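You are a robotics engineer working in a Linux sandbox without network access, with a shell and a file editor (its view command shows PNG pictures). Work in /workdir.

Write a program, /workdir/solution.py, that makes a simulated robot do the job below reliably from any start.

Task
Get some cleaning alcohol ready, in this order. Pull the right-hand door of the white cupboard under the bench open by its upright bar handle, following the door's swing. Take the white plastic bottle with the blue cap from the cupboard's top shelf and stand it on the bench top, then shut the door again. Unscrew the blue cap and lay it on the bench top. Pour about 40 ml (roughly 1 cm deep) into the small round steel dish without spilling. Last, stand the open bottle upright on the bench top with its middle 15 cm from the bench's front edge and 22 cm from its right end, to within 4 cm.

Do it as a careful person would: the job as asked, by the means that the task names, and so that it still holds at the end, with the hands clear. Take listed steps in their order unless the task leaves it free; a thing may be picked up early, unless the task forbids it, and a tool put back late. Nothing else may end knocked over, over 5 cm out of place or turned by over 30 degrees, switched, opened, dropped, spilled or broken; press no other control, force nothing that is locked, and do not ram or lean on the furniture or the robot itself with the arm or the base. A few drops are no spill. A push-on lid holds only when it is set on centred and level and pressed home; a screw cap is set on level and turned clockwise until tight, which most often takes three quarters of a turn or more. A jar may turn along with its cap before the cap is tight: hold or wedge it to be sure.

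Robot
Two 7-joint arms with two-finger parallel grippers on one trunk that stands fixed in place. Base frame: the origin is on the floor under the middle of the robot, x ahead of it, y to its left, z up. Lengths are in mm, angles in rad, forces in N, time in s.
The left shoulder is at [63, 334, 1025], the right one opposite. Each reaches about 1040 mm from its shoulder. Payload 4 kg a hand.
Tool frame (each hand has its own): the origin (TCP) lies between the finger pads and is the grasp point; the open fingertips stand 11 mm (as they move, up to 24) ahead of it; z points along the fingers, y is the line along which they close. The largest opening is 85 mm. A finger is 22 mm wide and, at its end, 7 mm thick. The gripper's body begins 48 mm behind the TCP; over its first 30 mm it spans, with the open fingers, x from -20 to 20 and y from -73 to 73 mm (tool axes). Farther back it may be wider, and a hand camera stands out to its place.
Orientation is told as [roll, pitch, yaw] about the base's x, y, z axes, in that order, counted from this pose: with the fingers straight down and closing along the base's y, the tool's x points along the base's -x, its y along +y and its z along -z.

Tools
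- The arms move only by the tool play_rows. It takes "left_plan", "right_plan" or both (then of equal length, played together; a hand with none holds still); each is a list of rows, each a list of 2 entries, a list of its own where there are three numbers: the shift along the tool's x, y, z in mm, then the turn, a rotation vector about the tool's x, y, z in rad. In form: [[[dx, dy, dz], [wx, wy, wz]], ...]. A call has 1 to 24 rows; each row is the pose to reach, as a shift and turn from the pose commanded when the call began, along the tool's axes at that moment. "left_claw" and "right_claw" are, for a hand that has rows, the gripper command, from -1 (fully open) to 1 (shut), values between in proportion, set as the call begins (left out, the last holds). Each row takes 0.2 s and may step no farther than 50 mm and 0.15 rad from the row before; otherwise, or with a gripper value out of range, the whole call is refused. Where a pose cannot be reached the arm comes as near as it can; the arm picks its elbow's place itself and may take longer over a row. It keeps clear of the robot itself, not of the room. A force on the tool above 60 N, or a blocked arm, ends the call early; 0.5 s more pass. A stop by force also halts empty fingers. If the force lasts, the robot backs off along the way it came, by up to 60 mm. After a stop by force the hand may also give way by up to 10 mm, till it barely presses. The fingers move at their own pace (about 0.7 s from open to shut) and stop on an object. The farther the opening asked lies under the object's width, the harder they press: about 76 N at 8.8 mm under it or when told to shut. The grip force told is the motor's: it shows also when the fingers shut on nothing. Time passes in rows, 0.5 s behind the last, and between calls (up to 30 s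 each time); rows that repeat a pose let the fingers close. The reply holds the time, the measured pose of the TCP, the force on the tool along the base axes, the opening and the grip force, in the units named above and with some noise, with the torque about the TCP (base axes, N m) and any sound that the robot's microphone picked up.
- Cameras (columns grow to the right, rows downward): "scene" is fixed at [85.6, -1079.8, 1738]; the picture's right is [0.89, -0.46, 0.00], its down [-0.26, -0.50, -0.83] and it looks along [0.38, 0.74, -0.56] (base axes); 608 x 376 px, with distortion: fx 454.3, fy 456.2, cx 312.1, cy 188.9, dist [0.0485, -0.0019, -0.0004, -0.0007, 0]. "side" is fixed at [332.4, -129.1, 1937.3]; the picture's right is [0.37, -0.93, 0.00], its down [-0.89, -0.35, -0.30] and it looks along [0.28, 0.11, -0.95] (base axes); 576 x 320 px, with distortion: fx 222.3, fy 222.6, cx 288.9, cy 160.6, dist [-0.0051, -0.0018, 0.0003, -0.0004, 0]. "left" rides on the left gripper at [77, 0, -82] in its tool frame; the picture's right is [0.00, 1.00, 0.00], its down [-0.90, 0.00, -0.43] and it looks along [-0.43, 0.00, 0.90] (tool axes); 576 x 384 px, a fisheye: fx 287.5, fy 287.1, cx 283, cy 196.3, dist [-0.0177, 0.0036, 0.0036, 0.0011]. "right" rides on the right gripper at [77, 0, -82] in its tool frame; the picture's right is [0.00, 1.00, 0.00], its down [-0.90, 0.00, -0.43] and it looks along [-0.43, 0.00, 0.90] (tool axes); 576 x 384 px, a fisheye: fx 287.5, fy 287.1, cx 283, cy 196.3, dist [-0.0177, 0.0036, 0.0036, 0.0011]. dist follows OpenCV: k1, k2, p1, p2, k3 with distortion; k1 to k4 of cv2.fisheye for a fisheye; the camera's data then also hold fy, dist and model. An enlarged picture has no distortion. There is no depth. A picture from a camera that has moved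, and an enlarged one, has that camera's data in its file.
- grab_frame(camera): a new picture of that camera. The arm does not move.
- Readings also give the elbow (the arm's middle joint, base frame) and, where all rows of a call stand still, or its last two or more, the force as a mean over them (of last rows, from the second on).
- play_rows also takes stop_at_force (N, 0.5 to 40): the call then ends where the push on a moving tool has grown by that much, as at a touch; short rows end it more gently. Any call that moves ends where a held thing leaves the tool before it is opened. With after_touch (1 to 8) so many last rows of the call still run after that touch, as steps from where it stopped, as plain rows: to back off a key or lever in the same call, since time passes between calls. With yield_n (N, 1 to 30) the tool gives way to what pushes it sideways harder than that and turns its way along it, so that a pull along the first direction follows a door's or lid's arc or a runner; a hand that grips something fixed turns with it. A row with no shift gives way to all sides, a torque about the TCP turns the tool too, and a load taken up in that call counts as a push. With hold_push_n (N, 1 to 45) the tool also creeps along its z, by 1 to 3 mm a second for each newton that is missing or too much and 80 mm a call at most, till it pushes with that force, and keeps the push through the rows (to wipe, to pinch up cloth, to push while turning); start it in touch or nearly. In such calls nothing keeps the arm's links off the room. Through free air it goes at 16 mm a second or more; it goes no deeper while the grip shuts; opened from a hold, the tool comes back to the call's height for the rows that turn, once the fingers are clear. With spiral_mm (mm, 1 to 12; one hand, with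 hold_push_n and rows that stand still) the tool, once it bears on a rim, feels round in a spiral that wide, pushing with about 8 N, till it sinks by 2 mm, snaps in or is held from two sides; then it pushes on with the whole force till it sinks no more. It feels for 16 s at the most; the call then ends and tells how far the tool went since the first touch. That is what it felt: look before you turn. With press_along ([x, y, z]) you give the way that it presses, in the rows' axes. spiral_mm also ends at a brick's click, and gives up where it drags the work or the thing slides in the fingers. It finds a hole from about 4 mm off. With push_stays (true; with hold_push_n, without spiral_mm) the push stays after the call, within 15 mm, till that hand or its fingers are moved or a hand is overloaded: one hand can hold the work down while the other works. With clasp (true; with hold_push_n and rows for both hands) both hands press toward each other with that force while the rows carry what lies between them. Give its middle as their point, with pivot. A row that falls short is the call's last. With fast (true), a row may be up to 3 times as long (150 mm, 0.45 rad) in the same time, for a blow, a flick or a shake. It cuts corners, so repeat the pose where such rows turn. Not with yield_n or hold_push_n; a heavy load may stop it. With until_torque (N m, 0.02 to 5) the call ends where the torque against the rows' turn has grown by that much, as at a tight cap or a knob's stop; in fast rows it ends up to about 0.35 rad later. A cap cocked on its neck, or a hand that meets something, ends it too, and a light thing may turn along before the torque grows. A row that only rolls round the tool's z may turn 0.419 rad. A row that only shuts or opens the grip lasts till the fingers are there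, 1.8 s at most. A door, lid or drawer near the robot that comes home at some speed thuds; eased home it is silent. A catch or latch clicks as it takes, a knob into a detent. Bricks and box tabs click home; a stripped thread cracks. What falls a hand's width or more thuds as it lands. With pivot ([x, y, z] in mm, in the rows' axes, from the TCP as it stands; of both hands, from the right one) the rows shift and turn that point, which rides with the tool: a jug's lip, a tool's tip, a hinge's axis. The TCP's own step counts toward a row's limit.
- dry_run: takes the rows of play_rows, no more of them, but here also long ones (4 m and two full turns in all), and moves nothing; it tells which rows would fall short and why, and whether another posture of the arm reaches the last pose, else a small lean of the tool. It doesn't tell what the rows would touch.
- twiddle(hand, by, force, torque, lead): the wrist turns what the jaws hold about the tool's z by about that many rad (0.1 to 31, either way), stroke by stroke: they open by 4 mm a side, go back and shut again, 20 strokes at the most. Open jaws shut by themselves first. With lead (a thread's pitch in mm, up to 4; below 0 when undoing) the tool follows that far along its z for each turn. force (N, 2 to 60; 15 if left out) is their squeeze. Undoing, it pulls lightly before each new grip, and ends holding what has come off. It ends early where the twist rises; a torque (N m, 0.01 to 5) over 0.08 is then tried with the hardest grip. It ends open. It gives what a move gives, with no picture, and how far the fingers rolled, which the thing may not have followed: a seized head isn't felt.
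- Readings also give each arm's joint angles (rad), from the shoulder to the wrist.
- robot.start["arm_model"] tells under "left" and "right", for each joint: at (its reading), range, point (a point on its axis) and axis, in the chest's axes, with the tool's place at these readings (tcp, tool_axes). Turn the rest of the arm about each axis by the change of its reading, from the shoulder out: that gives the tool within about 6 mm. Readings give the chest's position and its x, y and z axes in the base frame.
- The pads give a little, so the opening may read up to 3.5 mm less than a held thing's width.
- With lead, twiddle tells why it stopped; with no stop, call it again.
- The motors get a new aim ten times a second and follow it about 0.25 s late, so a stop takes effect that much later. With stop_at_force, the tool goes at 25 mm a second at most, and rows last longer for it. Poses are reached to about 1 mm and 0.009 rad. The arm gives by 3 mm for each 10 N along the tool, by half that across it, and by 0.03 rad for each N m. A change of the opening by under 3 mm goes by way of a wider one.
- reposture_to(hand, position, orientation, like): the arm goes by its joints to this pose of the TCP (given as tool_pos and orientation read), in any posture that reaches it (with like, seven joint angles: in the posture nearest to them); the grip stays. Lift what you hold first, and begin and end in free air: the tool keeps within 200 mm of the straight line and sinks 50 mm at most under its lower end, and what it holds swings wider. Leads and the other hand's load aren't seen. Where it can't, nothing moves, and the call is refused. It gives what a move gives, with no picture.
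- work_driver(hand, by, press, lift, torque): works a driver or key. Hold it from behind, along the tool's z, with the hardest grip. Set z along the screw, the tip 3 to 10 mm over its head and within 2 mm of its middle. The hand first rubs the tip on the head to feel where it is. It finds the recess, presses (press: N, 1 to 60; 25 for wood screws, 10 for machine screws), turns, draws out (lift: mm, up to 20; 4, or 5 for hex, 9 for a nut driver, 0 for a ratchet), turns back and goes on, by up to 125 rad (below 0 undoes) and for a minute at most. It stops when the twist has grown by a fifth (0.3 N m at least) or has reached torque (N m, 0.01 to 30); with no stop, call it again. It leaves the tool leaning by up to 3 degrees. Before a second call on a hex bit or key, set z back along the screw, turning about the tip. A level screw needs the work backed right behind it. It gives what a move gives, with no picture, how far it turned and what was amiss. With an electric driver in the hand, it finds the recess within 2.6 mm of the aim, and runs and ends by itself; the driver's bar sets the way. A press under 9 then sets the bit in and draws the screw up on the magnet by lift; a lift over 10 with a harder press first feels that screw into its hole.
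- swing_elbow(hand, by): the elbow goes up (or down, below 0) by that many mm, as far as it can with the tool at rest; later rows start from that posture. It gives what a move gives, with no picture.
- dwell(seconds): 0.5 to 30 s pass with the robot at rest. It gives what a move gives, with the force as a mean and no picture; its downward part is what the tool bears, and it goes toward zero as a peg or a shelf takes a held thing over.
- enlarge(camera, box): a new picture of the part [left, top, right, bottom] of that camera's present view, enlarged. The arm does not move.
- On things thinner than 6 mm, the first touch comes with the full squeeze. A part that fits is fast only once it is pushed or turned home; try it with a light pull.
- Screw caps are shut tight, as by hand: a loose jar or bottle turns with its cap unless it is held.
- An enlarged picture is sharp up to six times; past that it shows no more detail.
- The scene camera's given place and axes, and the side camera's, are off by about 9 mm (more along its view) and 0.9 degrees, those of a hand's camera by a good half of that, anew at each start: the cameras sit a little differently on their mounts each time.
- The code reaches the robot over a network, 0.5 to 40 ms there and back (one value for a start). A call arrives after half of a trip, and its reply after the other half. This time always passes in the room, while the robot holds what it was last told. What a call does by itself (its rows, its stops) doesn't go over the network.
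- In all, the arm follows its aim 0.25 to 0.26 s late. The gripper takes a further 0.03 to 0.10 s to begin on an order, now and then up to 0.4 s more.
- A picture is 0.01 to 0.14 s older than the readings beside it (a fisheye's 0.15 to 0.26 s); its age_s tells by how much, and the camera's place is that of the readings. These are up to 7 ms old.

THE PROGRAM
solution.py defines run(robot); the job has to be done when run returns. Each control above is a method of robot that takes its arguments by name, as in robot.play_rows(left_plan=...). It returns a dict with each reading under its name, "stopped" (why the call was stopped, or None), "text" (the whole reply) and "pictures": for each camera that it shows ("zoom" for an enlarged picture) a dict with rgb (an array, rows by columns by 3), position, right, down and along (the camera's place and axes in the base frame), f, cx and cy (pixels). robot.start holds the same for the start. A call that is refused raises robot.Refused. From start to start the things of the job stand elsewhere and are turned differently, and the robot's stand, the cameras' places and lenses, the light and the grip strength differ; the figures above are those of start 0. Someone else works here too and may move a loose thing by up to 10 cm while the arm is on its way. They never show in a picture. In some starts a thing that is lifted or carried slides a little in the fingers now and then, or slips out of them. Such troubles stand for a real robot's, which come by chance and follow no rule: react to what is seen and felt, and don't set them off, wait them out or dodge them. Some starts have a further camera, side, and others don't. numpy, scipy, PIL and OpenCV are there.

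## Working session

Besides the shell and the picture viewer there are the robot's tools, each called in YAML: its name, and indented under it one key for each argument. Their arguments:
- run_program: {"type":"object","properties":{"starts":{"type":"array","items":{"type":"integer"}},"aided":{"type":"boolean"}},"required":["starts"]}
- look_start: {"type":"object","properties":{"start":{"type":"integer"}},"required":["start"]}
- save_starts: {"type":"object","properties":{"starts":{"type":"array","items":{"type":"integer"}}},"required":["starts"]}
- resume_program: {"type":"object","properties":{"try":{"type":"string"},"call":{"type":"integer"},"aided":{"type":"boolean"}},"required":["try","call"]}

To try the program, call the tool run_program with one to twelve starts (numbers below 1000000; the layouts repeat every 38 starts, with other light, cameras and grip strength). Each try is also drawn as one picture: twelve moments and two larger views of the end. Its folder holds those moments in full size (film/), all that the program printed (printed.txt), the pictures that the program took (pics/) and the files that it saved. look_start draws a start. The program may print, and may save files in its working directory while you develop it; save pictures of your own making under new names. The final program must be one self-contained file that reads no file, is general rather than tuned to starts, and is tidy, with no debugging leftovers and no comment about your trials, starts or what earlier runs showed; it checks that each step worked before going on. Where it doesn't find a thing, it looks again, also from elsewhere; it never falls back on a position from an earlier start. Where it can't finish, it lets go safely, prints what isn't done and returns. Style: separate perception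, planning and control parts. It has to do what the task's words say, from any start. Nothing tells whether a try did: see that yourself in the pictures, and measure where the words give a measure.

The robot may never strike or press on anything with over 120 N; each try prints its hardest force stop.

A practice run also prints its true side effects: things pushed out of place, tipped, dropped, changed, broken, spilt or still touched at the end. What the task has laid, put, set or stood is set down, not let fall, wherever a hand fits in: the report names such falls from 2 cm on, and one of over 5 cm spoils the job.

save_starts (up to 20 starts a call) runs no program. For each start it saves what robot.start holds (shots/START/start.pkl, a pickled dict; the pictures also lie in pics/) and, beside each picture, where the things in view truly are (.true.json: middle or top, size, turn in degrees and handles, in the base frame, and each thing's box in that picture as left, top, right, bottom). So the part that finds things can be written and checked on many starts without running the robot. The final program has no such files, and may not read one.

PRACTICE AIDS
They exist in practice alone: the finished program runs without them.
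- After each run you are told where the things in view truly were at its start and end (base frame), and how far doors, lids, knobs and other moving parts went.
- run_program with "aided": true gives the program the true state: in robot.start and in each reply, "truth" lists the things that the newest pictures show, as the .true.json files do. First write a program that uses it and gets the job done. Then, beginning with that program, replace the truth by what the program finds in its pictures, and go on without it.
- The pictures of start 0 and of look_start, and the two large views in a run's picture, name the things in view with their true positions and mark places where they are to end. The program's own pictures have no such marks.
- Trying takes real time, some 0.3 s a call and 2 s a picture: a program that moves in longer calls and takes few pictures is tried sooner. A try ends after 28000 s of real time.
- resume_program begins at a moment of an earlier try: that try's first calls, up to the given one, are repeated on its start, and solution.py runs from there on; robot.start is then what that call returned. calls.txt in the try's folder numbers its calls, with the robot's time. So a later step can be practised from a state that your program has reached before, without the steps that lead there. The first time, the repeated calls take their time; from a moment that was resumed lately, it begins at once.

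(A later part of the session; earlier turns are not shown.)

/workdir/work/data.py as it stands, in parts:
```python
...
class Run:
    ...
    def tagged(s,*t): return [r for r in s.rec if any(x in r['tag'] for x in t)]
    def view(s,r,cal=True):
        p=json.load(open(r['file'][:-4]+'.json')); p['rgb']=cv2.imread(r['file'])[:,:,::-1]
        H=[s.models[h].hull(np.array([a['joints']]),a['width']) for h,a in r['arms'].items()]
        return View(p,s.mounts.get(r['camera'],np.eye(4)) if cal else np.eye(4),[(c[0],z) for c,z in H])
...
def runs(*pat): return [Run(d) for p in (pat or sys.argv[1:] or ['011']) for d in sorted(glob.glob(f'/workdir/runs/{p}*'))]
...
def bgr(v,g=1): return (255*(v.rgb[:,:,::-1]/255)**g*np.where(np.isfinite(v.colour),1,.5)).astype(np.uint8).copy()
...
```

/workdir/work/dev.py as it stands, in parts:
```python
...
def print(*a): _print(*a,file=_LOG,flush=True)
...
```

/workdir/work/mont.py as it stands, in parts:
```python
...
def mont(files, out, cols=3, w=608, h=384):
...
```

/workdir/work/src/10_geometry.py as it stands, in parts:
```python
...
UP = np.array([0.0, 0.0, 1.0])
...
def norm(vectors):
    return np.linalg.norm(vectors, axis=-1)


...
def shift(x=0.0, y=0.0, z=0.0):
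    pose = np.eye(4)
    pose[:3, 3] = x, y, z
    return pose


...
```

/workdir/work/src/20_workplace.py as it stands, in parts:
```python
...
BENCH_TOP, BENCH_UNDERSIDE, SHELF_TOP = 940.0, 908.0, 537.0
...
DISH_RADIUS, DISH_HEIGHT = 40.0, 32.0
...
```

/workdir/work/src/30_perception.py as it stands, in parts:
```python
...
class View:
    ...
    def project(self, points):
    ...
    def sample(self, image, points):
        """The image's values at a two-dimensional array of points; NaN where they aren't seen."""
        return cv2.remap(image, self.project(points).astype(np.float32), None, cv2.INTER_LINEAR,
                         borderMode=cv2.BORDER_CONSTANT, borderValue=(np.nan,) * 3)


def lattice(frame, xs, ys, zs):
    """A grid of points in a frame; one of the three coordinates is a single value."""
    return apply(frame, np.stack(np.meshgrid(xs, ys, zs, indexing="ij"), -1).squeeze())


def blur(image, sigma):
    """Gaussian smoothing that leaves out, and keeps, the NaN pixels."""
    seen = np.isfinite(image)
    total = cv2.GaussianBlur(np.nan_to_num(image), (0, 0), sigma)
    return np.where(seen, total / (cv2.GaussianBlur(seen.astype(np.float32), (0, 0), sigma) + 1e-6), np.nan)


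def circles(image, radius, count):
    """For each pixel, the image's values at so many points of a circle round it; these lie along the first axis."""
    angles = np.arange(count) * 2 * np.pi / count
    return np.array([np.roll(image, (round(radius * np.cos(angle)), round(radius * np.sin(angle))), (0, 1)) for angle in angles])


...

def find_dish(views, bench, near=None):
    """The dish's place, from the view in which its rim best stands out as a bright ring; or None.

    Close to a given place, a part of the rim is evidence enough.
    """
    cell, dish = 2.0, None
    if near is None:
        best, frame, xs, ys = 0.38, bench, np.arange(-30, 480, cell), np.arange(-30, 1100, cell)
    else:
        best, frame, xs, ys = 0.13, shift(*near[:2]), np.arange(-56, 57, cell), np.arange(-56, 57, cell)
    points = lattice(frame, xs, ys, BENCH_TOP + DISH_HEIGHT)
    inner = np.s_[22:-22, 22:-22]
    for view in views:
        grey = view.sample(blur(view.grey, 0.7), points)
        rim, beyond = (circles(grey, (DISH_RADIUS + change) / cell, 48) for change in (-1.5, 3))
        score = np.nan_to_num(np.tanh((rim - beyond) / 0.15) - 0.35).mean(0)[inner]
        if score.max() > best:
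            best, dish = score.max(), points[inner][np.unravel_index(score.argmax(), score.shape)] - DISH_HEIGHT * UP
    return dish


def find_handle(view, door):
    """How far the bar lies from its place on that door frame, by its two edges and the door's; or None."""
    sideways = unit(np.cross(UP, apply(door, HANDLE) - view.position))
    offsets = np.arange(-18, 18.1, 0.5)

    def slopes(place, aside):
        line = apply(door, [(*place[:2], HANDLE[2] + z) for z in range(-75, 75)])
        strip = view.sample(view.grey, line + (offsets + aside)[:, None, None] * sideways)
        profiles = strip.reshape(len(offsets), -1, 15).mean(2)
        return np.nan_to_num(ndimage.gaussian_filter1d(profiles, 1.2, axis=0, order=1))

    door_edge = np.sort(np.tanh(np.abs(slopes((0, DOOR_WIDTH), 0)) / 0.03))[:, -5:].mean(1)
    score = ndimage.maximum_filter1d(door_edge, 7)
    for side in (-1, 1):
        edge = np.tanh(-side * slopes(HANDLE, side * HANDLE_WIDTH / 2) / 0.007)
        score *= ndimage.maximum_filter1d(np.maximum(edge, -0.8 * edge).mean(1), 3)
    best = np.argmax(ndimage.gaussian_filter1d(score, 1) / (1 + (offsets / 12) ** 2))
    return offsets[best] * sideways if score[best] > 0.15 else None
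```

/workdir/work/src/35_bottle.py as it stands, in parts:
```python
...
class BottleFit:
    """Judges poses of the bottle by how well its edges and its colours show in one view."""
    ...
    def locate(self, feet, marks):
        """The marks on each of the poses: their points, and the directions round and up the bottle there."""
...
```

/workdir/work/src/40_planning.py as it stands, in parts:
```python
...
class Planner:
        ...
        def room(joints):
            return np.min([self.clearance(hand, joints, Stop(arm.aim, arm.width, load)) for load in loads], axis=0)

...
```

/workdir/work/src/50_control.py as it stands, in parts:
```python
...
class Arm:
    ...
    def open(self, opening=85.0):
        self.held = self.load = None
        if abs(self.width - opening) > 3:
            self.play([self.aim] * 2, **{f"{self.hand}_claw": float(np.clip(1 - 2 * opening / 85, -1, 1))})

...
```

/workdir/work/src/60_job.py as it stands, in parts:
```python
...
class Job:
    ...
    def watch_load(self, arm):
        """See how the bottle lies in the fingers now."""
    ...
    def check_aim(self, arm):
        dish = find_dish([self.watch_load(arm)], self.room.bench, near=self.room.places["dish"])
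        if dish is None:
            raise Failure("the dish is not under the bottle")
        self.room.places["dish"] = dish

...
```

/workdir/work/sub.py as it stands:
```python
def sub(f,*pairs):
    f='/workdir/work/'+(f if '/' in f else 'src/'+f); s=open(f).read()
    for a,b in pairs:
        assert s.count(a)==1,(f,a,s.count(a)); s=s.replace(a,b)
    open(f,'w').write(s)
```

```bash
cd /workdir; cat work/mont.py; cat > /tmp/a.py <<'E'
exec(open('/workdir/work/data.py').read())
R=runs('012_start87')[0]
ims=[]
for r in R.rec:
    if r['call'] in (247,268,275,278,285,311,323,372,414):
        v=R.view(r); print(r['call'],r['camera'],r['tag'],r['truth'].get('steel dish',{}).get('centre'))
        ims.append(bgr(v,1))
cv2.imwrite('/tmp/m.png',np.vstack([np.hstack(ims[i:i+3]) for i in (0,3,6)]))
E
python3 /tmp/a.py
```

```text
import sys, cv2, numpy as np
def mont(files, out, cols=3, w=608, h=384):
    ims=[]
    for f in files:
        im=cv2.imread(f) if isinstance(f,str) else f
        s=min(w/im.shape[1],h/im.shape[0])
        im=cv2.resize(im,None,fx=s,fy=s,interpolation=cv2.INTER_AREA if s<1 else cv2.INTER_CUBIC)
        c=np.zeros((h,w,3),np.uint8); c[:min(h,im.shape[0]),:min(w,im.shape[1])]=im[:h,:w]
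        if isinstance(f,str): cv2.putText(c,f[-32:],(3,12),0,0.45,(0,255,255),1)
        ims.append(c)
    while len(ims)%cols: ims.append(np.zeros((h,w,3),np.uint8))
    cv2.imwrite(out,np.vstack([np.hstack(ims[i:i+cols]) for i in range(0,len(ims),cols)]))
if __name__=='__main__':
    mont(sys.argv[5:],sys.argv[1],int(sys.argv[2]),int(sys.argv[3]),int(sys.argv[4]))
247 right ['run', 'run', 'persist', 'unscrew_cap', 'watch_load'] [830.0, 217.0, 956.0]
268 right ['run', 'persist', 'pour', 'check_aim', 'watch_load'] [830.0, 217.0, 956.0]
275 left ['run', 'persist', 'recover', 'seek', 'view_of'] [830.0, 217.0, 956.0]
278 left ['run', 'persist', 'recover', 'seek', 'view_of'] [830.0, 217.0, 956.0]
285 left ['run', 'persist', 'recover', 'seek', 'view_of'] [830.0, 217.0, 956.0]
311 right ['run', 'persist', 'pour', 'check_aim', 'watch_load'] [830.0, 217.0, 956.0]
323 right ['run', 'persist', 'pour', 'check_aim', 'watch_load'] [830.0, 217.0, 956.0]
372 right ['run', 'persist', 'pour', 'check_aim', 'watch_load'] [830.0, 217.0, 956.0]
414 right ['run', 'persist', 'pour', 'check_aim', 'watch_load'] [830.0, 217.0, 956.0]
```

View /tmp/m.png

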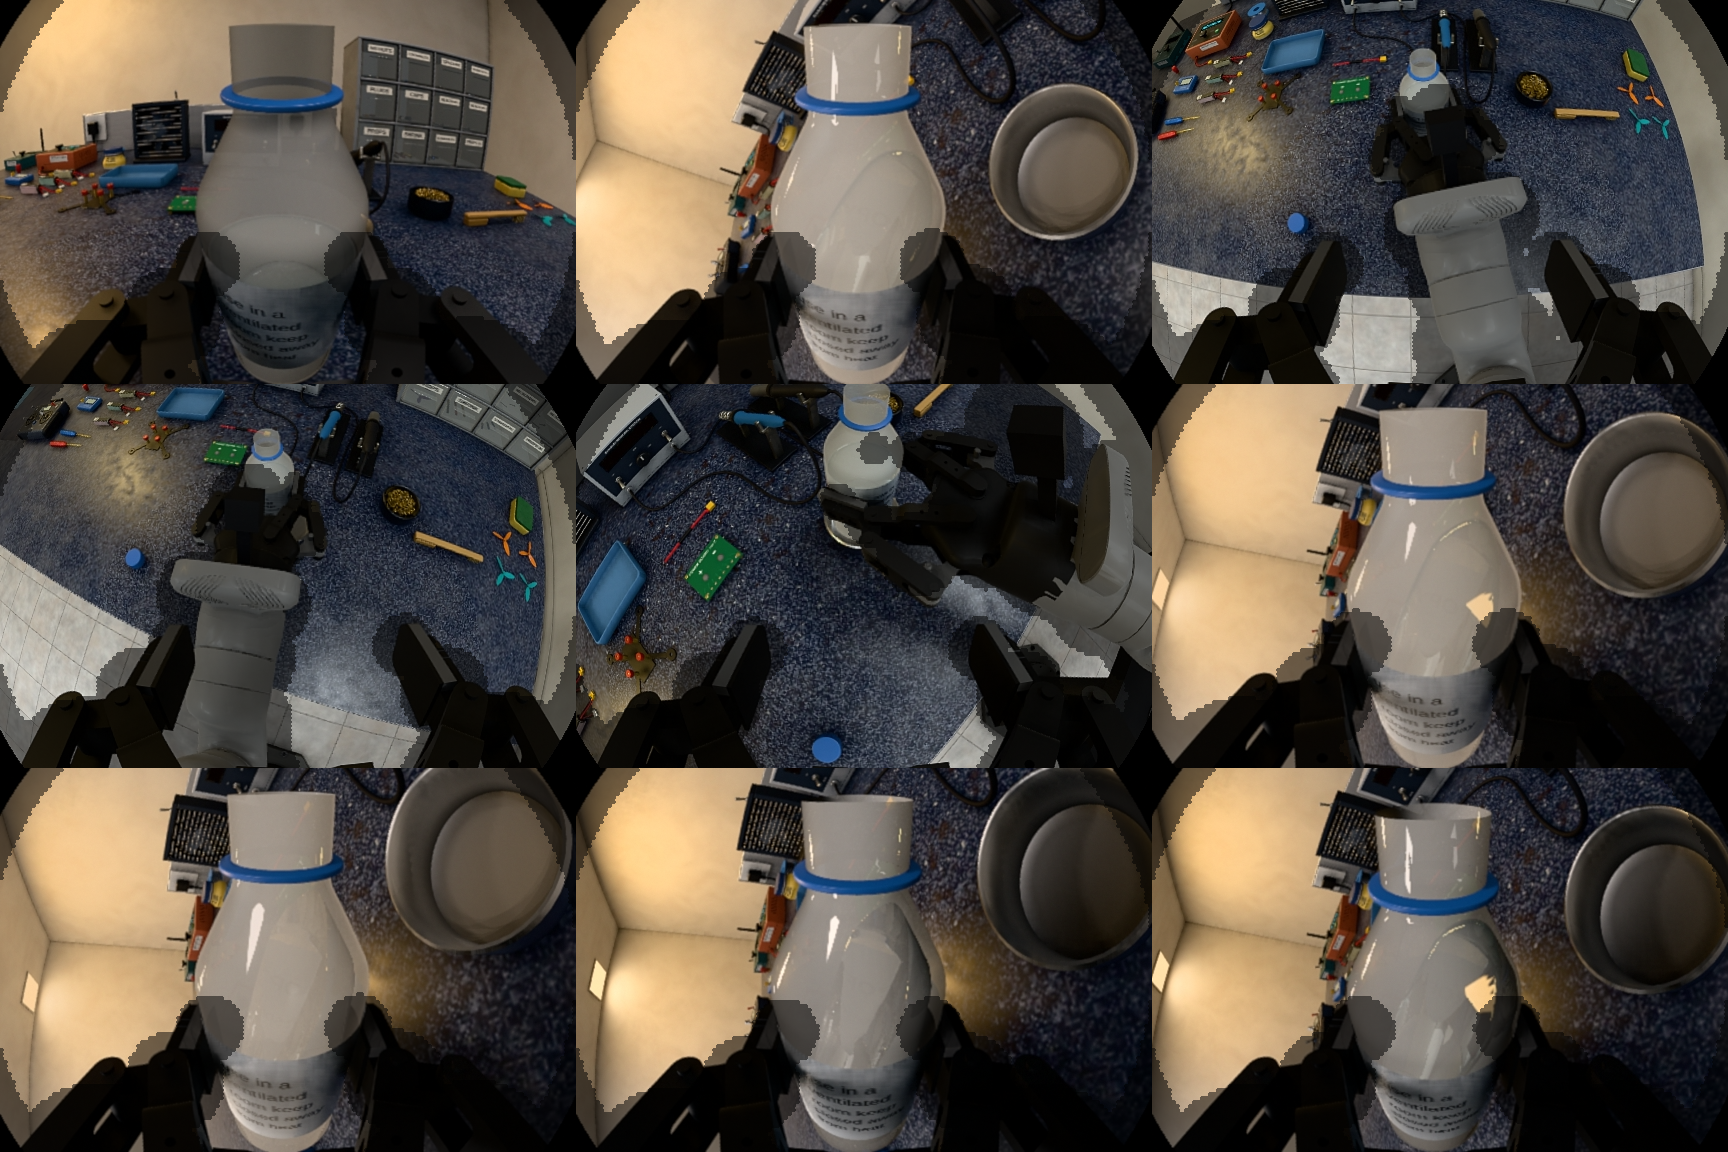

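```bash
cd /workdir; ls runs | tr '\n' ' '; cat > /tmp/a.py <<'E'
exec(open('/workdir/work/data.py').read())
np.set_printoptions(precision=2)
for R in runs('010','011','012'):
    out=[]
    for r in R.rec:
        d=r['truth'].get('alcohol bottle')
        if not d or not any(t in r['tag'][-1] for t in ('watch_load','see_bottle')): continue
        v=R.view(r); a=r['arms'][r['camera']]
        foot=np.array(a['pose'])@np.array(a['load']) if a['load'] else shift(*np.array(d['centre'])-74*UP)
        B=BottleFit(v,r['capped'])
        body=np.nanmedian(v.sample(B.colour,B.locate(foot[None],B.WHITE)[0])[0],0)
        sm=blur(v.colour,.7); ref=np.nanmean(sm[v.grey>=np.nanpercentile(v.grey,75)],0)
        out.append((body[2]-body[0],ref[2]-ref[0],body[2]-body[0]-ref[2]+ref[0],body[2]-body[1],ref[2]-ref[1]))
    o=np.array(out)
    if len(o): print(R.name,len(o),'body',np.nanmin(o[:,0]).round(2),np.nanmax(o[:,0]).round(2),'ref',o[:,1].min().round(2),o[:,1].max().round(2),'diff',np.nanmin(o[:,2]).round(2),np.nanmax(o[:,2]).round(2),'BG body',np.nanmin(o[:,3]).round(2),np.nanmax(o[:,3]).round(2),'ref',o[:,4].min().round(2),o[:,4].max().round(2))
E
python3 /tmp/a.py 2>&1 | grep -v Warn
```

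```text
003_start38 004_start0 005_start0 005_start2 005_start6 005_start8 006_start0 006_start12 006_start5 007_start5 008_start5 009_start5 010_start12 011_start39 011_start40 011_start41 011_start42 011_start44 011_start45 011_start46 011_start48 011_start62 011_start64 011_start65 011_start75 012_start100 012_start107 012_start40 012_start42 012_start46 012_start77 012_start79 012_start83 012_start85 012_start87 012_start89 012_start91 Traceback (most recent call last):
  File "/tmp/a.py", line 3, in <module>
    for R in runs('010','011','012'):
             ~~~~^^^^^^^^^^^^^^^^^^^
  File "<string>", line 23, in runs
  File "<string>", line 8, in __init__
FileNotFoundError: [Errno 2] No such file or directory: '/workdir/runs/010_start12/records.json'
```

```bash
cd /workdir; ls runs/*/records.json | wc -l; sed -i "s/runs('010','011','012')/runs('011','012')/" /tmp/a.py; python3 /tmp/a.py 2>&1 | grep -v Warn
```

```text
24
011_start39 28 body -0.15 -0.03 ref -0.25 -0.14 diff -0.01 0.14 BG body -0.11 -0.04 ref -0.17 -0.1
011_start40 27 body -0.07 0.09 ref -0.21 -0.05 diff 0.02 0.21 BG body -0.05 0.06 ref -0.14 -0.04
011_start41 29 body -0.09 0.02 ref -0.15 -0.06 diff -0.01 0.12 BG body -0.06 0.0 ref -0.1 -0.05
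011_start42 13 body -0.01 0.67 ref -0.12 0.03 diff -0.03 0.79 BG body -0.02 0.34 ref -0.1 -0.0
011_start44 33 body -0.14 -0.01 ref -0.22 -0.13 diff 0.0 0.18 BG body -0.08 -0.0 ref -0.14 -0.09
011_start45 28 body -0.12 -0.02 ref -0.21 -0.04 diff -0.07 0.14 BG body -0.07 -0.01 ref -0.13 -0.03
011_start46 21 body -0.06 0.14 ref -0.13 -0.06 diff -0.0 0.22 BG body -0.08 0.05 ref -0.11 -0.06
011_start48 29 body 0.0 0.15 ref -0.13 0.01 diff 0.02 0.28 BG body -0.03 0.05 ref -0.11 -0.03
011_start62 28 body -0.07 0.05 ref -0.14 -0.07 diff 0.0 0.15 BG body -0.06 0.05 ref -0.11 -0.05
011_start64 34 body -0.02 0.16 ref -0.1 0.01 diff 0.01 0.17 BG body -0.02 0.07 ref -0.08 -0.01
011_start65 30 body -0.07 0.08 ref -0.16 -0.07 diff 0.01 0.18 BG body -0.05 0.04 ref -0.11 -0.05
011_start75 28 body -0.04 0.1 ref -0.11 0.01 diff -0.0 0.15 BG body -0.03 0.04 ref -0.08 -0.02
012_start100 31 body -0.03 0.09 ref -0.15 0.02 diff -0.03 0.13 BG body -0.04 0.04 ref -0.12 -0.01
012_start107 72 body -0.22 0.12 ref -0.34 -0.09 diff 0.01 0.25 BG body -0.12 0.05 ref -0.2 -0.09
012_start40 31 body -0.09 0.04 ref -0.21 -0.04 diff 0.02 0.19 BG body -0.06 0.03 ref -0.14 -0.04
012_start42 30 body -0.02 0.21 ref -0.11 0.05 diff -0.03 0.23 BG body -0.02 0.15 ref -0.07 0.01
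012_start46 31 body -0.1 0.08 ref -0.14 -0.04 diff -0.03 0.16 BG body -0.1 0.01 ref -0.12 -0.06
012_start77 32 body -0.07 0.07 ref -0.13 -0.04 diff -0.02 0.19 BG body -0.07 0.02 ref -0.11 -0.05
012_start79 30 body -0.06 0.24 ref -0.13 0.01 diff -0.02 0.28 BG body -0.04 0.17 ref -0.09 -0.0
012_start83 30 body -0.07 0.12 ref -0.16 -0.05 diff -0.01 0.23 BG body -0.06 0.06 ref -0.11 -0.05
012_start85 30 body -0.05 0.12 ref -0.03 0.0 diff -0.04 0.12 BG body -0.04 0.09 ref -0.05 -0.0
012_start87 47 body -0.21 0.07 ref -0.46 -0.18 diff 0.01 0.33 BG body -0.12 0.03 ref -0.29 -0.1
012_start89 30 body -0.05 0.14 ref -0.15 0.05 diff -0.0 0.23 BG body -0.04 0.07 ref -0.1 0.01
012_start91 30 body -0.08 0.03 ref -0.18 -0.07 diff 0.02 0.16 BG body -0.04 0.01 ref -0.12 -0.03
```

```bash
cd /workdir; cat > /tmp/a.py <<'E'
exec(open('/workdir/work/data.py').read())
ims=[]
for nm,calls in (('012_start77',(120,124,130)),('012_start107',(333,337,431,538,345,358))):
  R=runs(nm)[0]
  for r in R.rec:
    if r['call'] in calls:
        v=R.view(r); print(r['call'],r['camera'],r['tag'],r['truth'].get('steel dish',{}).get('centre'))
        im=bgr(v,.7)
        d=r['truth'].get('steel dish')
        if d:
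            a=np.linspace(0,2*np.pi,24); P=np.c_[d['centre'][0]+40*np.cos(a),d['centre'][1]+40*np.sin(a),0*a+972]
            for p in v.project(P): cv2.circle(im,tuple(p.round().astype(int)),1,(0,0,255),-1)
        ims.append(im)
mont(ims,'/tmp/m.png',3,576,384)
E
python3 /tmp/a.py
```

```text
120 right ['run', 'persist', 'fetch_bottle', 'start_with_bottle', 'watch_load'] [888.0, -56.0, 956.0]
124 right ['run', 'run', 'persist', 'fetch_bottle', 'watch_load'] [888.0, -56.0, 956.0]
130 right ['persist', 'fetch_bottle', 'set_bottle_aside', 'stand_bottle', 'watch_load'] [888.0, -56.0, 956.0]
337 left ['run', 'persist', 'pour', 'check_aim', 'watch_load'] [605.0, 576.0, 956.0]
345 right ['run', 'persist', 'recover', 'seek', 'view_of'] [605.0, 576.0, 956.0]
358 right ['run', 'persist', 'recover', 'seek', 'view_of'] [605.0, 576.0, 956.0]
431 left ['run', 'persist', 'pour', 'check_aim', 'watch_load'] [605.0, 576.0, 956.0]
538 left ['run', 'persist', 'pour', 'check_aim', 'watch_load'] [605.0, 576.0, 956.0]
```

View /tmp/m.png

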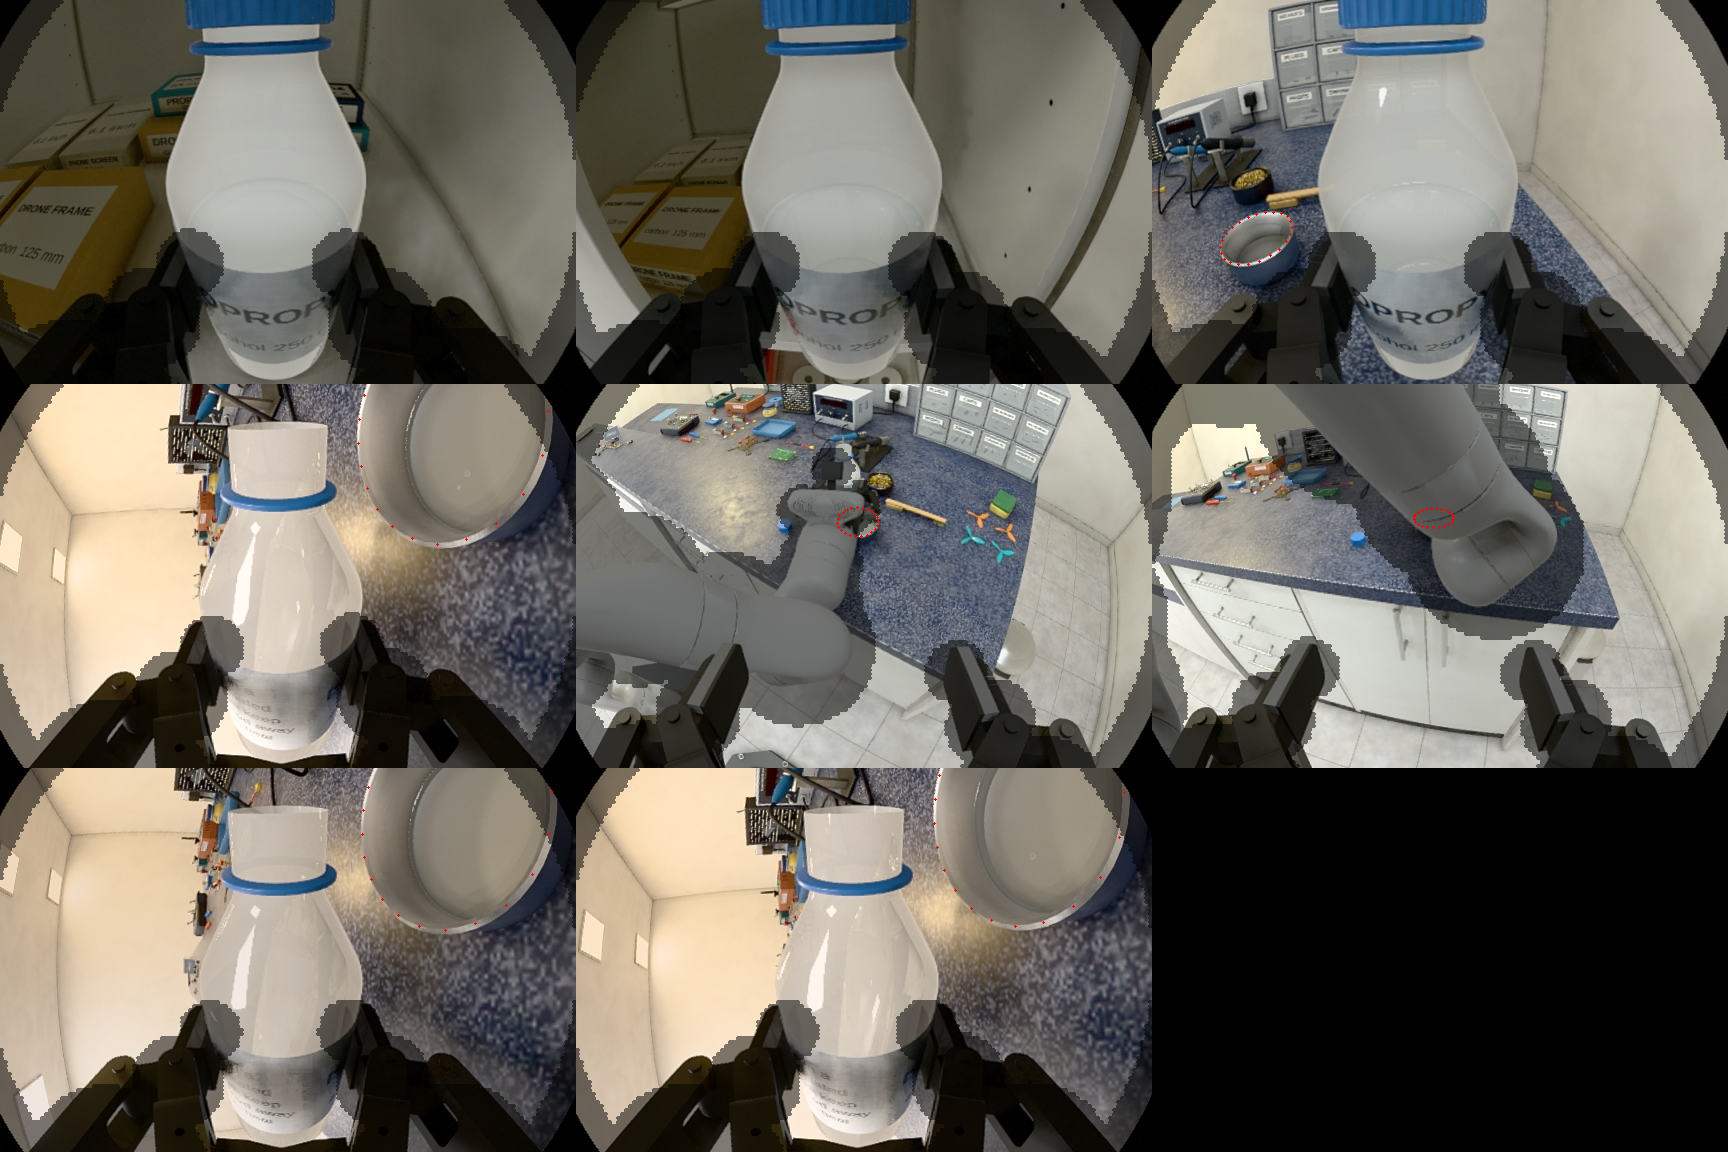

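```bash
cd /workdir; cat > /tmp/a.py <<'E'
exec(open('/workdir/work/data.py').read())
np.set_printoptions(precision=2)
import pickle
V=[]
for R in runs('011','012'):
  rs=[r for r in R.tagged('check_aim','pour') if r['truth'].get('steel dish') and r['truth'].get('alcohol bottle',{}).get('tilt',0)>50]
  for r in rs[::3]:
      V.append((R.name,R.view(r),np.array(r['truth']['steel dish']['centre'])))
print(len(V), r['truth']['steel dish'])
a=np.linspace(0,2*np.pi,72,endpoint=False); rad=np.arange(34,47,.5)
for h in (970,971,972,973,974):
    P=[]
    for n,v,c in V:
        pts=np.dstack([c[0]+rad[:,None]*np.cos(a),c[1]+rad[:,None]*np.sin(a),0*rad[:,None]*a+h])
        g=v.sample(v.grey,pts); ok=np.isfinite(g).all(0)
        if ok.sum()>10: P.append(g[:,ok].mean(1))
    print(h,np.mean(P,0))
print(rad)
E
python3 /tmp/a.py
```

```text
107 {'name': 'steel dish', 'centre': [729.0, 324.0, 956.0], 'size': [82.0, 80.0, 32.0], 'yaw': 133.0, 'tilt': 0, 'foot_top_z': [940.0, 972.0]}
970 [4.44 4.45 4.46 4.47 4.49 4.51 4.54 4.57 4.61 4.64 4.68 4.72 4.73 4.72 4.64 4.54 4.44 4.36 4.27 4.2  4.14 4.09 4.06 4.05 4.04 4.04]
971 [4.47 4.48 4.5  4.51 4.53 4.55 4.57 4.6  4.63 4.67 4.72 4.78 4.81 4.77 4.67 4.5  4.34 4.23 4.15 4.08 4.04 4.01 4.   4.01 4.02 4.03]
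972 [4.51 4.52 4.53 4.55 4.57 4.59 4.61 4.64 4.68 4.74 4.79 4.84 4.83 4.73 4.58 4.39 4.21 4.1  4.03 3.99 3.98 3.98 3.99 4.   4.02 4.03]
973 [4.54 4.56 4.57 4.59 4.6  4.63 4.66 4.7  4.75 4.8  4.81 4.78 4.72 4.6  4.44 4.28 4.11 4.01 3.97 3.97 3.98 3.99 4.   4.01 4.02 4.04]
974 [4.58 4.59 4.61 4.63 4.66 4.69 4.73 4.76 4.77 4.74 4.7  4.64 4.56 4.46 4.32 4.21 4.09 4.   3.97 3.97 3.98 3.99 4.   4.01 4.02 4.04]
[34.  34.5 35.  35.5 36.  36.5 37.  37.5 38.  38.5 39.  39.5 40.  40.5 41.  41.5 42.  42.5 43.  43.5 44.  44.5 45.  45.5 46.  46.5]
```

```bash
cd /workdir; cat > /tmp/a.py <<'E'
exec(open('/workdir/work/data.py').read())
np.set_printoptions(precision=2)
def sc(view,near,ch,cell):
    t=np.arange(-56,57,cell); points=lattice(shift(*near[:2]),t,t,972); k=int(44/cell); inner=np.s_[k:-k,k:-k]
    grey=view.sample(blur(view.grey,.7),points)
    rim,beyond=(circles(grey,(40+c)/cell,48) for c in ch)
    e=np.tanh((rim-beyond)/.15)-.35
    seen=np.isfinite(e).mean(0)[inner]; s=np.nan_to_num(e).mean(0)[inner]
    n=s/np.maximum(seen,.3); i=np.unravel_index(n.argmax(),n.shape)
    return s.max(),n.max(),seen[i],points[inner][i]
rng=np.random.default_rng(0)
V=[]
for R in runs('011','012'):
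  rs=[r for r in R.tagged('check_aim','pour') if r['truth'].get('steel dish') and r['truth'].get('alcohol bottle',{}).get('tilt',0)>50]
  for r in rs: V.append((R.name,r['call'],R.view(r),np.array(r['truth']['steel dish']['centre'])))
for ch,cell in (((-1.5,3),2),((-.5,3.5),2),((-1,4),2)):
    P=[];N=[]
    for n,c,v,d in V:
        s=sc(v,d+rng.normal(0,2,3),ch,cell); P.append((*s[:3],norm((s[3]-d)[:2])))
        a=rng.random()*6.28; s=sc(v,d+rng.uniform(35,100)*np.array([np.cos(a),np.sin(a),0]),ch,cell); N.append(s[:3])
    P=np.array(P);N=np.array(N)
    print(ch,cell,'pos raw',np.percentile(P[:,0],[0,1,5,50]),'norm',np.percentile(P[:,1],[0,1,5,50]),'seen',np.percentile(P[:,2],[0,1,5,50]),'err',np.percentile(P[:,3],[50,95,100]))
    print('   neg raw',np.percentile(N[:,0],[50,95,99,100]),'norm',np.percentile(N[:,1],[50,95,99,100]))
    print([(V[i][:2],P[i]) for i in np.argsort(P[:,1])[:4]])
E
python3 /tmp/a.py
```

```text
(-1.5, 3) 2 pos raw [0.09 0.13 0.19 0.39] norm [0.17 0.22 0.31 0.61] seen [0.46 0.48 0.52 0.67] err [1.5  2.91 4.07]
   neg raw [0.   0.11 0.14 0.21] norm [0.   0.28 0.39 0.47]
[(('012_start107', 538), array([0.09, 0.17, 0.54, 2.61])), (('012_start107', 525), array([0.12, 0.19, 0.62, 2.98])), (('012_start107', 423), array([0.12, 0.21, 0.54, 1.15])), (('012_start107', 529), array([0.13, 0.22, 0.58, 2.63]))]
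(-0.5, 3.5) 2 pos raw [0.11 0.14 0.18 0.39] norm [0.21 0.25 0.31 0.61] seen [0.46 0.48 0.52 0.65] err [1.29 2.59 3.95]
   neg raw [-0.    0.09  0.15  0.21] norm [-0.01  0.27  0.42  0.55]
[(('012_start107', 337), array([0.11, 0.21, 0.54, 1.59])), (('011_start45', 276), array([0.14, 0.24, 0.56, 0.89])), (('012_start107', 533), array([0.14, 0.24, 0.56, 0.32])), (('012_start107', 529), array([0.14, 0.25, 0.58, 2.  ]))]
(-1, 4) 2 pos raw [0.13 0.13 0.18 0.4 ] norm [0.22 0.22 0.3  0.63] seen [0.46 0.48 0.52 0.67] err [1.54 2.93 3.41]
   neg raw [0.   0.1  0.15 0.17] norm [0.   0.3  0.42 0.55]
[(('012_start100', 324), array([0.14, 0.22, 0.62, 1.77])), (('012_start107', 525), array([0.13, 0.22, 0.58, 3.02])), (('012_start100', 314), array([0.14, 0.22, 0.65, 0.55])), (('012_start107', 529), array([0.13, 0.22, 0.58, 1.26]))]
```

```bash
cd /workdir; cat > /tmp/e.py <<'E'
exec(open('/workdir/work/sub.py').read())
s=open('/workdir/work/src/30_perception.py').read()
a=s.index('def find_dish'); b=s.index('def find_handle')
s=s[:a]+'''def rim_scores(view, frame, xs, ys):
    """Places on the bench top, 2 mm apart, and how well the dish's rim shows as a bright ring over each."""
    cell, border = 2.0, 22
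    ticks = (np.arange(low - border * cell, high + border * cell, cell) for low, high in (xs, ys))
    points = lattice(frame, *ticks, BENCH_TOP)
    grey = view.sample(blur(view.grey, 0.7), points + DISH_HEIGHT * UP)
    rim, beyond = (circles(grey, (DISH_RADIUS + change) / cell, 48) for change in (-1, 3.5))
    scores, inner = np.nan_to_num(np.tanh((rim - beyond) / 0.15) - 0.35).mean(0), np.s_[border:-border, border:-border]
    return points[inner].reshape(-1, 3), scores[inner].ravel()


def find_dish(views, bench):
    """The dish's place, from the view that shows it best; or None."""
    places, scores = map(np.concatenate, zip(*(rim_scores(view, bench, (14, 436), (14, 1056)) for view in views)))
    return places[scores.argmax()] if scores.max() > 0.38 else None


def find_dish_again(view, place):
    """The dish's exact place if it still stands about there, else None. A part of its rim is evidence enough."""
    places, scores = rim_scores(view, shift(*place[:2]), (-110, 110), (-110, 110))
    near = norm(places - place) < 14
    return places[near][scores[near].argmax()] if scores[near].max() > max(0.05, 0.75 * scores.max()) else None


'''+s[b:]
open('/workdir/work/src/30_perception.py','w').write(s)
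sub('60_job.py',('find_dish([self.watch_load(arm)], self.room.bench, near=self.room.places["dish"])','find_dish_again(self.watch_load(arm), self.room.places["dish"])'))
E
python3 /tmp/e.py; cat > /tmp/a.py <<'E'
exec(open('/workdir/work/data.py').read())
np.set_printoptions(precision=2)
rng=np.random.default_rng(0); P=[];N=[];nm=[]
for R in runs('011','012'):
  rs=[r for r in R.tagged('check_aim','pour') if r['truth'].get('steel dish') and r['truth'].get('alcohol bottle',{}).get('tilt',0)>50]
  for r in rs:
    v=R.view(r); d=np.r_[r['truth']['steel dish']['centre'][:2],940.]
    p,s=rim_scores(v,shift(*d[:2]),(-110,110),(-110,110)); near=norm(p-d)<14
    P.append((s[near].max(),s[near].max()/s.max(),s[norm(p-d)>95].max(),norm(p[near][s[near].argmax()]-d))); nm.append((R.name,r['call']))
    a=rng.random()*6.28; off=rng.uniform(20,100); q=find_dish_again(v,d+off*np.array([np.cos(a),np.sin(a),0]))
    if q is not None: print('false',R.name,r['call'],off,norm(q-d))
  rs=[r for r in R.tagged('view_of') if r['truth'].get('steel dish')]
  o=[]
  for r in rs[:9]:
    p,s=rim_scores(R.view(r),R.B,(14,436),(14,1056)); d=np.r_[r['truth']['steel dish']['centre'][:2],940.]; near=norm(p-d)<12
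    o.append((s[near].max(),s[~near].max()))
  o=np.array(o); print(R.name,o[:,0],o[:,1].max().round(2))
P=np.array(P); print(np.percentile(P,[0,1,5,50,95,99,100],axis=0)); print([nm[i] for i in np.argsort(P[:,0])[:3]])
E
python3 /tmp/a.py
```

```text
Traceback (most recent call last):
  File "/tmp/a.py", line 17, in <module>
    o=np.array(o); print(R.name,o[:,0],o[:,1].max().round(2))
                                ~^^^^^
IndexError: too many indices for array: array is 1-dimensional, but 2 were indexed
```

```bash
cd /workdir; sed -i "s/R.tagged('view_of')/R.tagged('view_of','survey')[2:]/" /tmp/a.py; python3 /tmp/a.py
```

```text
011_start39 [0.62 0.55 0.64 0.65 0.65 0.62 0.64 0.65 0.63] 0.59
011_start40 [0.63 0.   0.58 0.38 0.01 0.38 0.64 0.36 0.  ] 0.29
011_start41 [0.58 0.61 0.65 0.65 0.15 0.23 0.65 0.65 0.  ] 0.49
011_start42 [0.61 0.47 0.63 0.65 0.54 0.65 0.65 0.65 0.65] 0.32
011_start44 [0.63 0.25 0.65 0.57 0.   0.33 0.65 0.58 0.27] 0.33
011_start45 [0.6  0.41 0.61 0.58 0.65 0.38 0.62 0.52 0.61] 0.27
011_start46 [0.59 0.64 0.62 0.65 0.65 0.63 0.64 0.65 0.58] 0.64
011_start48 [0.62 0.62 0.64 0.64 0.2  0.36 0.64 0.57 0.34] 0.37
011_start62 [ 0.51 -0.04  0.26  0.16  0.3   0.31  0.5   0.36  0.52] 0.29
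011_start64 [0.64 0.03 0.65 0.48 0.   0.2  0.57 0.14 0.  ] 0.3
011_start65 [0.63 0.27 0.65 0.64 0.   0.17 0.64 0.11 0.  ] 0.63
011_start75 [0.44 0.45 0.6  0.51 0.45 0.37 0.64 0.64 0.43] 0.5
012_start100 [0.26 0.49 0.36 0.14 0.41 0.39 0.51 0.38 0.59] 0.29
012_start107 [0.64 0.65 0.61 0.59 0.65 0.64 0.53 0.36 0.64] 0.35
012_start40 [0.62 0.46 0.05 0.35 0.61 0.31 0.   0.39 0.65] 0.31
012_start42 [0.64 0.65 0.59 0.65 0.65 0.65 0.61 0.52 0.64] 0.31
012_start46 [0.63 0.64 0.65 0.62 0.64 0.65 0.55 0.23 0.65] 0.29
012_start77 [0.63 0.64 0.64 0.59 0.64 0.65 0.62 0.32 0.62] 0.32
012_start79 [0.64 0.62 0.09 0.18 0.64 0.63 0.02 0.1  0.64] 0.28
012_start83 [0.62 0.6  0.65 0.4  0.63 0.44 0.63 0.49 0.64] 0.29
012_start85 [0.65 0.65 0.15 0.59 0.65 0.65 0.55 0.16 0.65] 0.34
012_start87 [0.65 0.49 0.   0.38 0.65 0.53 0.11 0.   0.62] 0.32
012_start89 [0.63 0.64 0.64 0.62 0.63 0.64 0.62 0.45 0.64] 0.29
012_start91 [0.65 0.58 0.   0.22 0.64 0.21 0.   0.16 0.65] 0.31
[[0.06 0.42 0.03 0.  ]
 [0.13 0.88 0.04 0.  ]
 [0.18 1.   0.05 0.  ]
 [0.4  1.   0.09 2.  ]
 [0.64 1.   0.14 2.83]
 [0.65 1.   0.17 4.47]
 [0.65 1.   0.23 4.47]]
[('012_start100', 324), ('012_start107', 423), ('012_start100', 329)]
```

```bash
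cd /workdir; cat > /tmp/b.py <<'E'
exec(open('/workdir/work/data.py').read())
ims=[]
for nm,calls in (('012_start100',(314,324,329)),('011_start45',(276,))):
  R=runs(nm)[0]
  for r in R.rec:
    if r['call'] in calls:
        v=R.view(r); ims.append(bgr(v,.8))
mont(ims,'/tmp/m.png',2,576,384)
E
python3 /tmp/b.py
```

```text
(no output)
```

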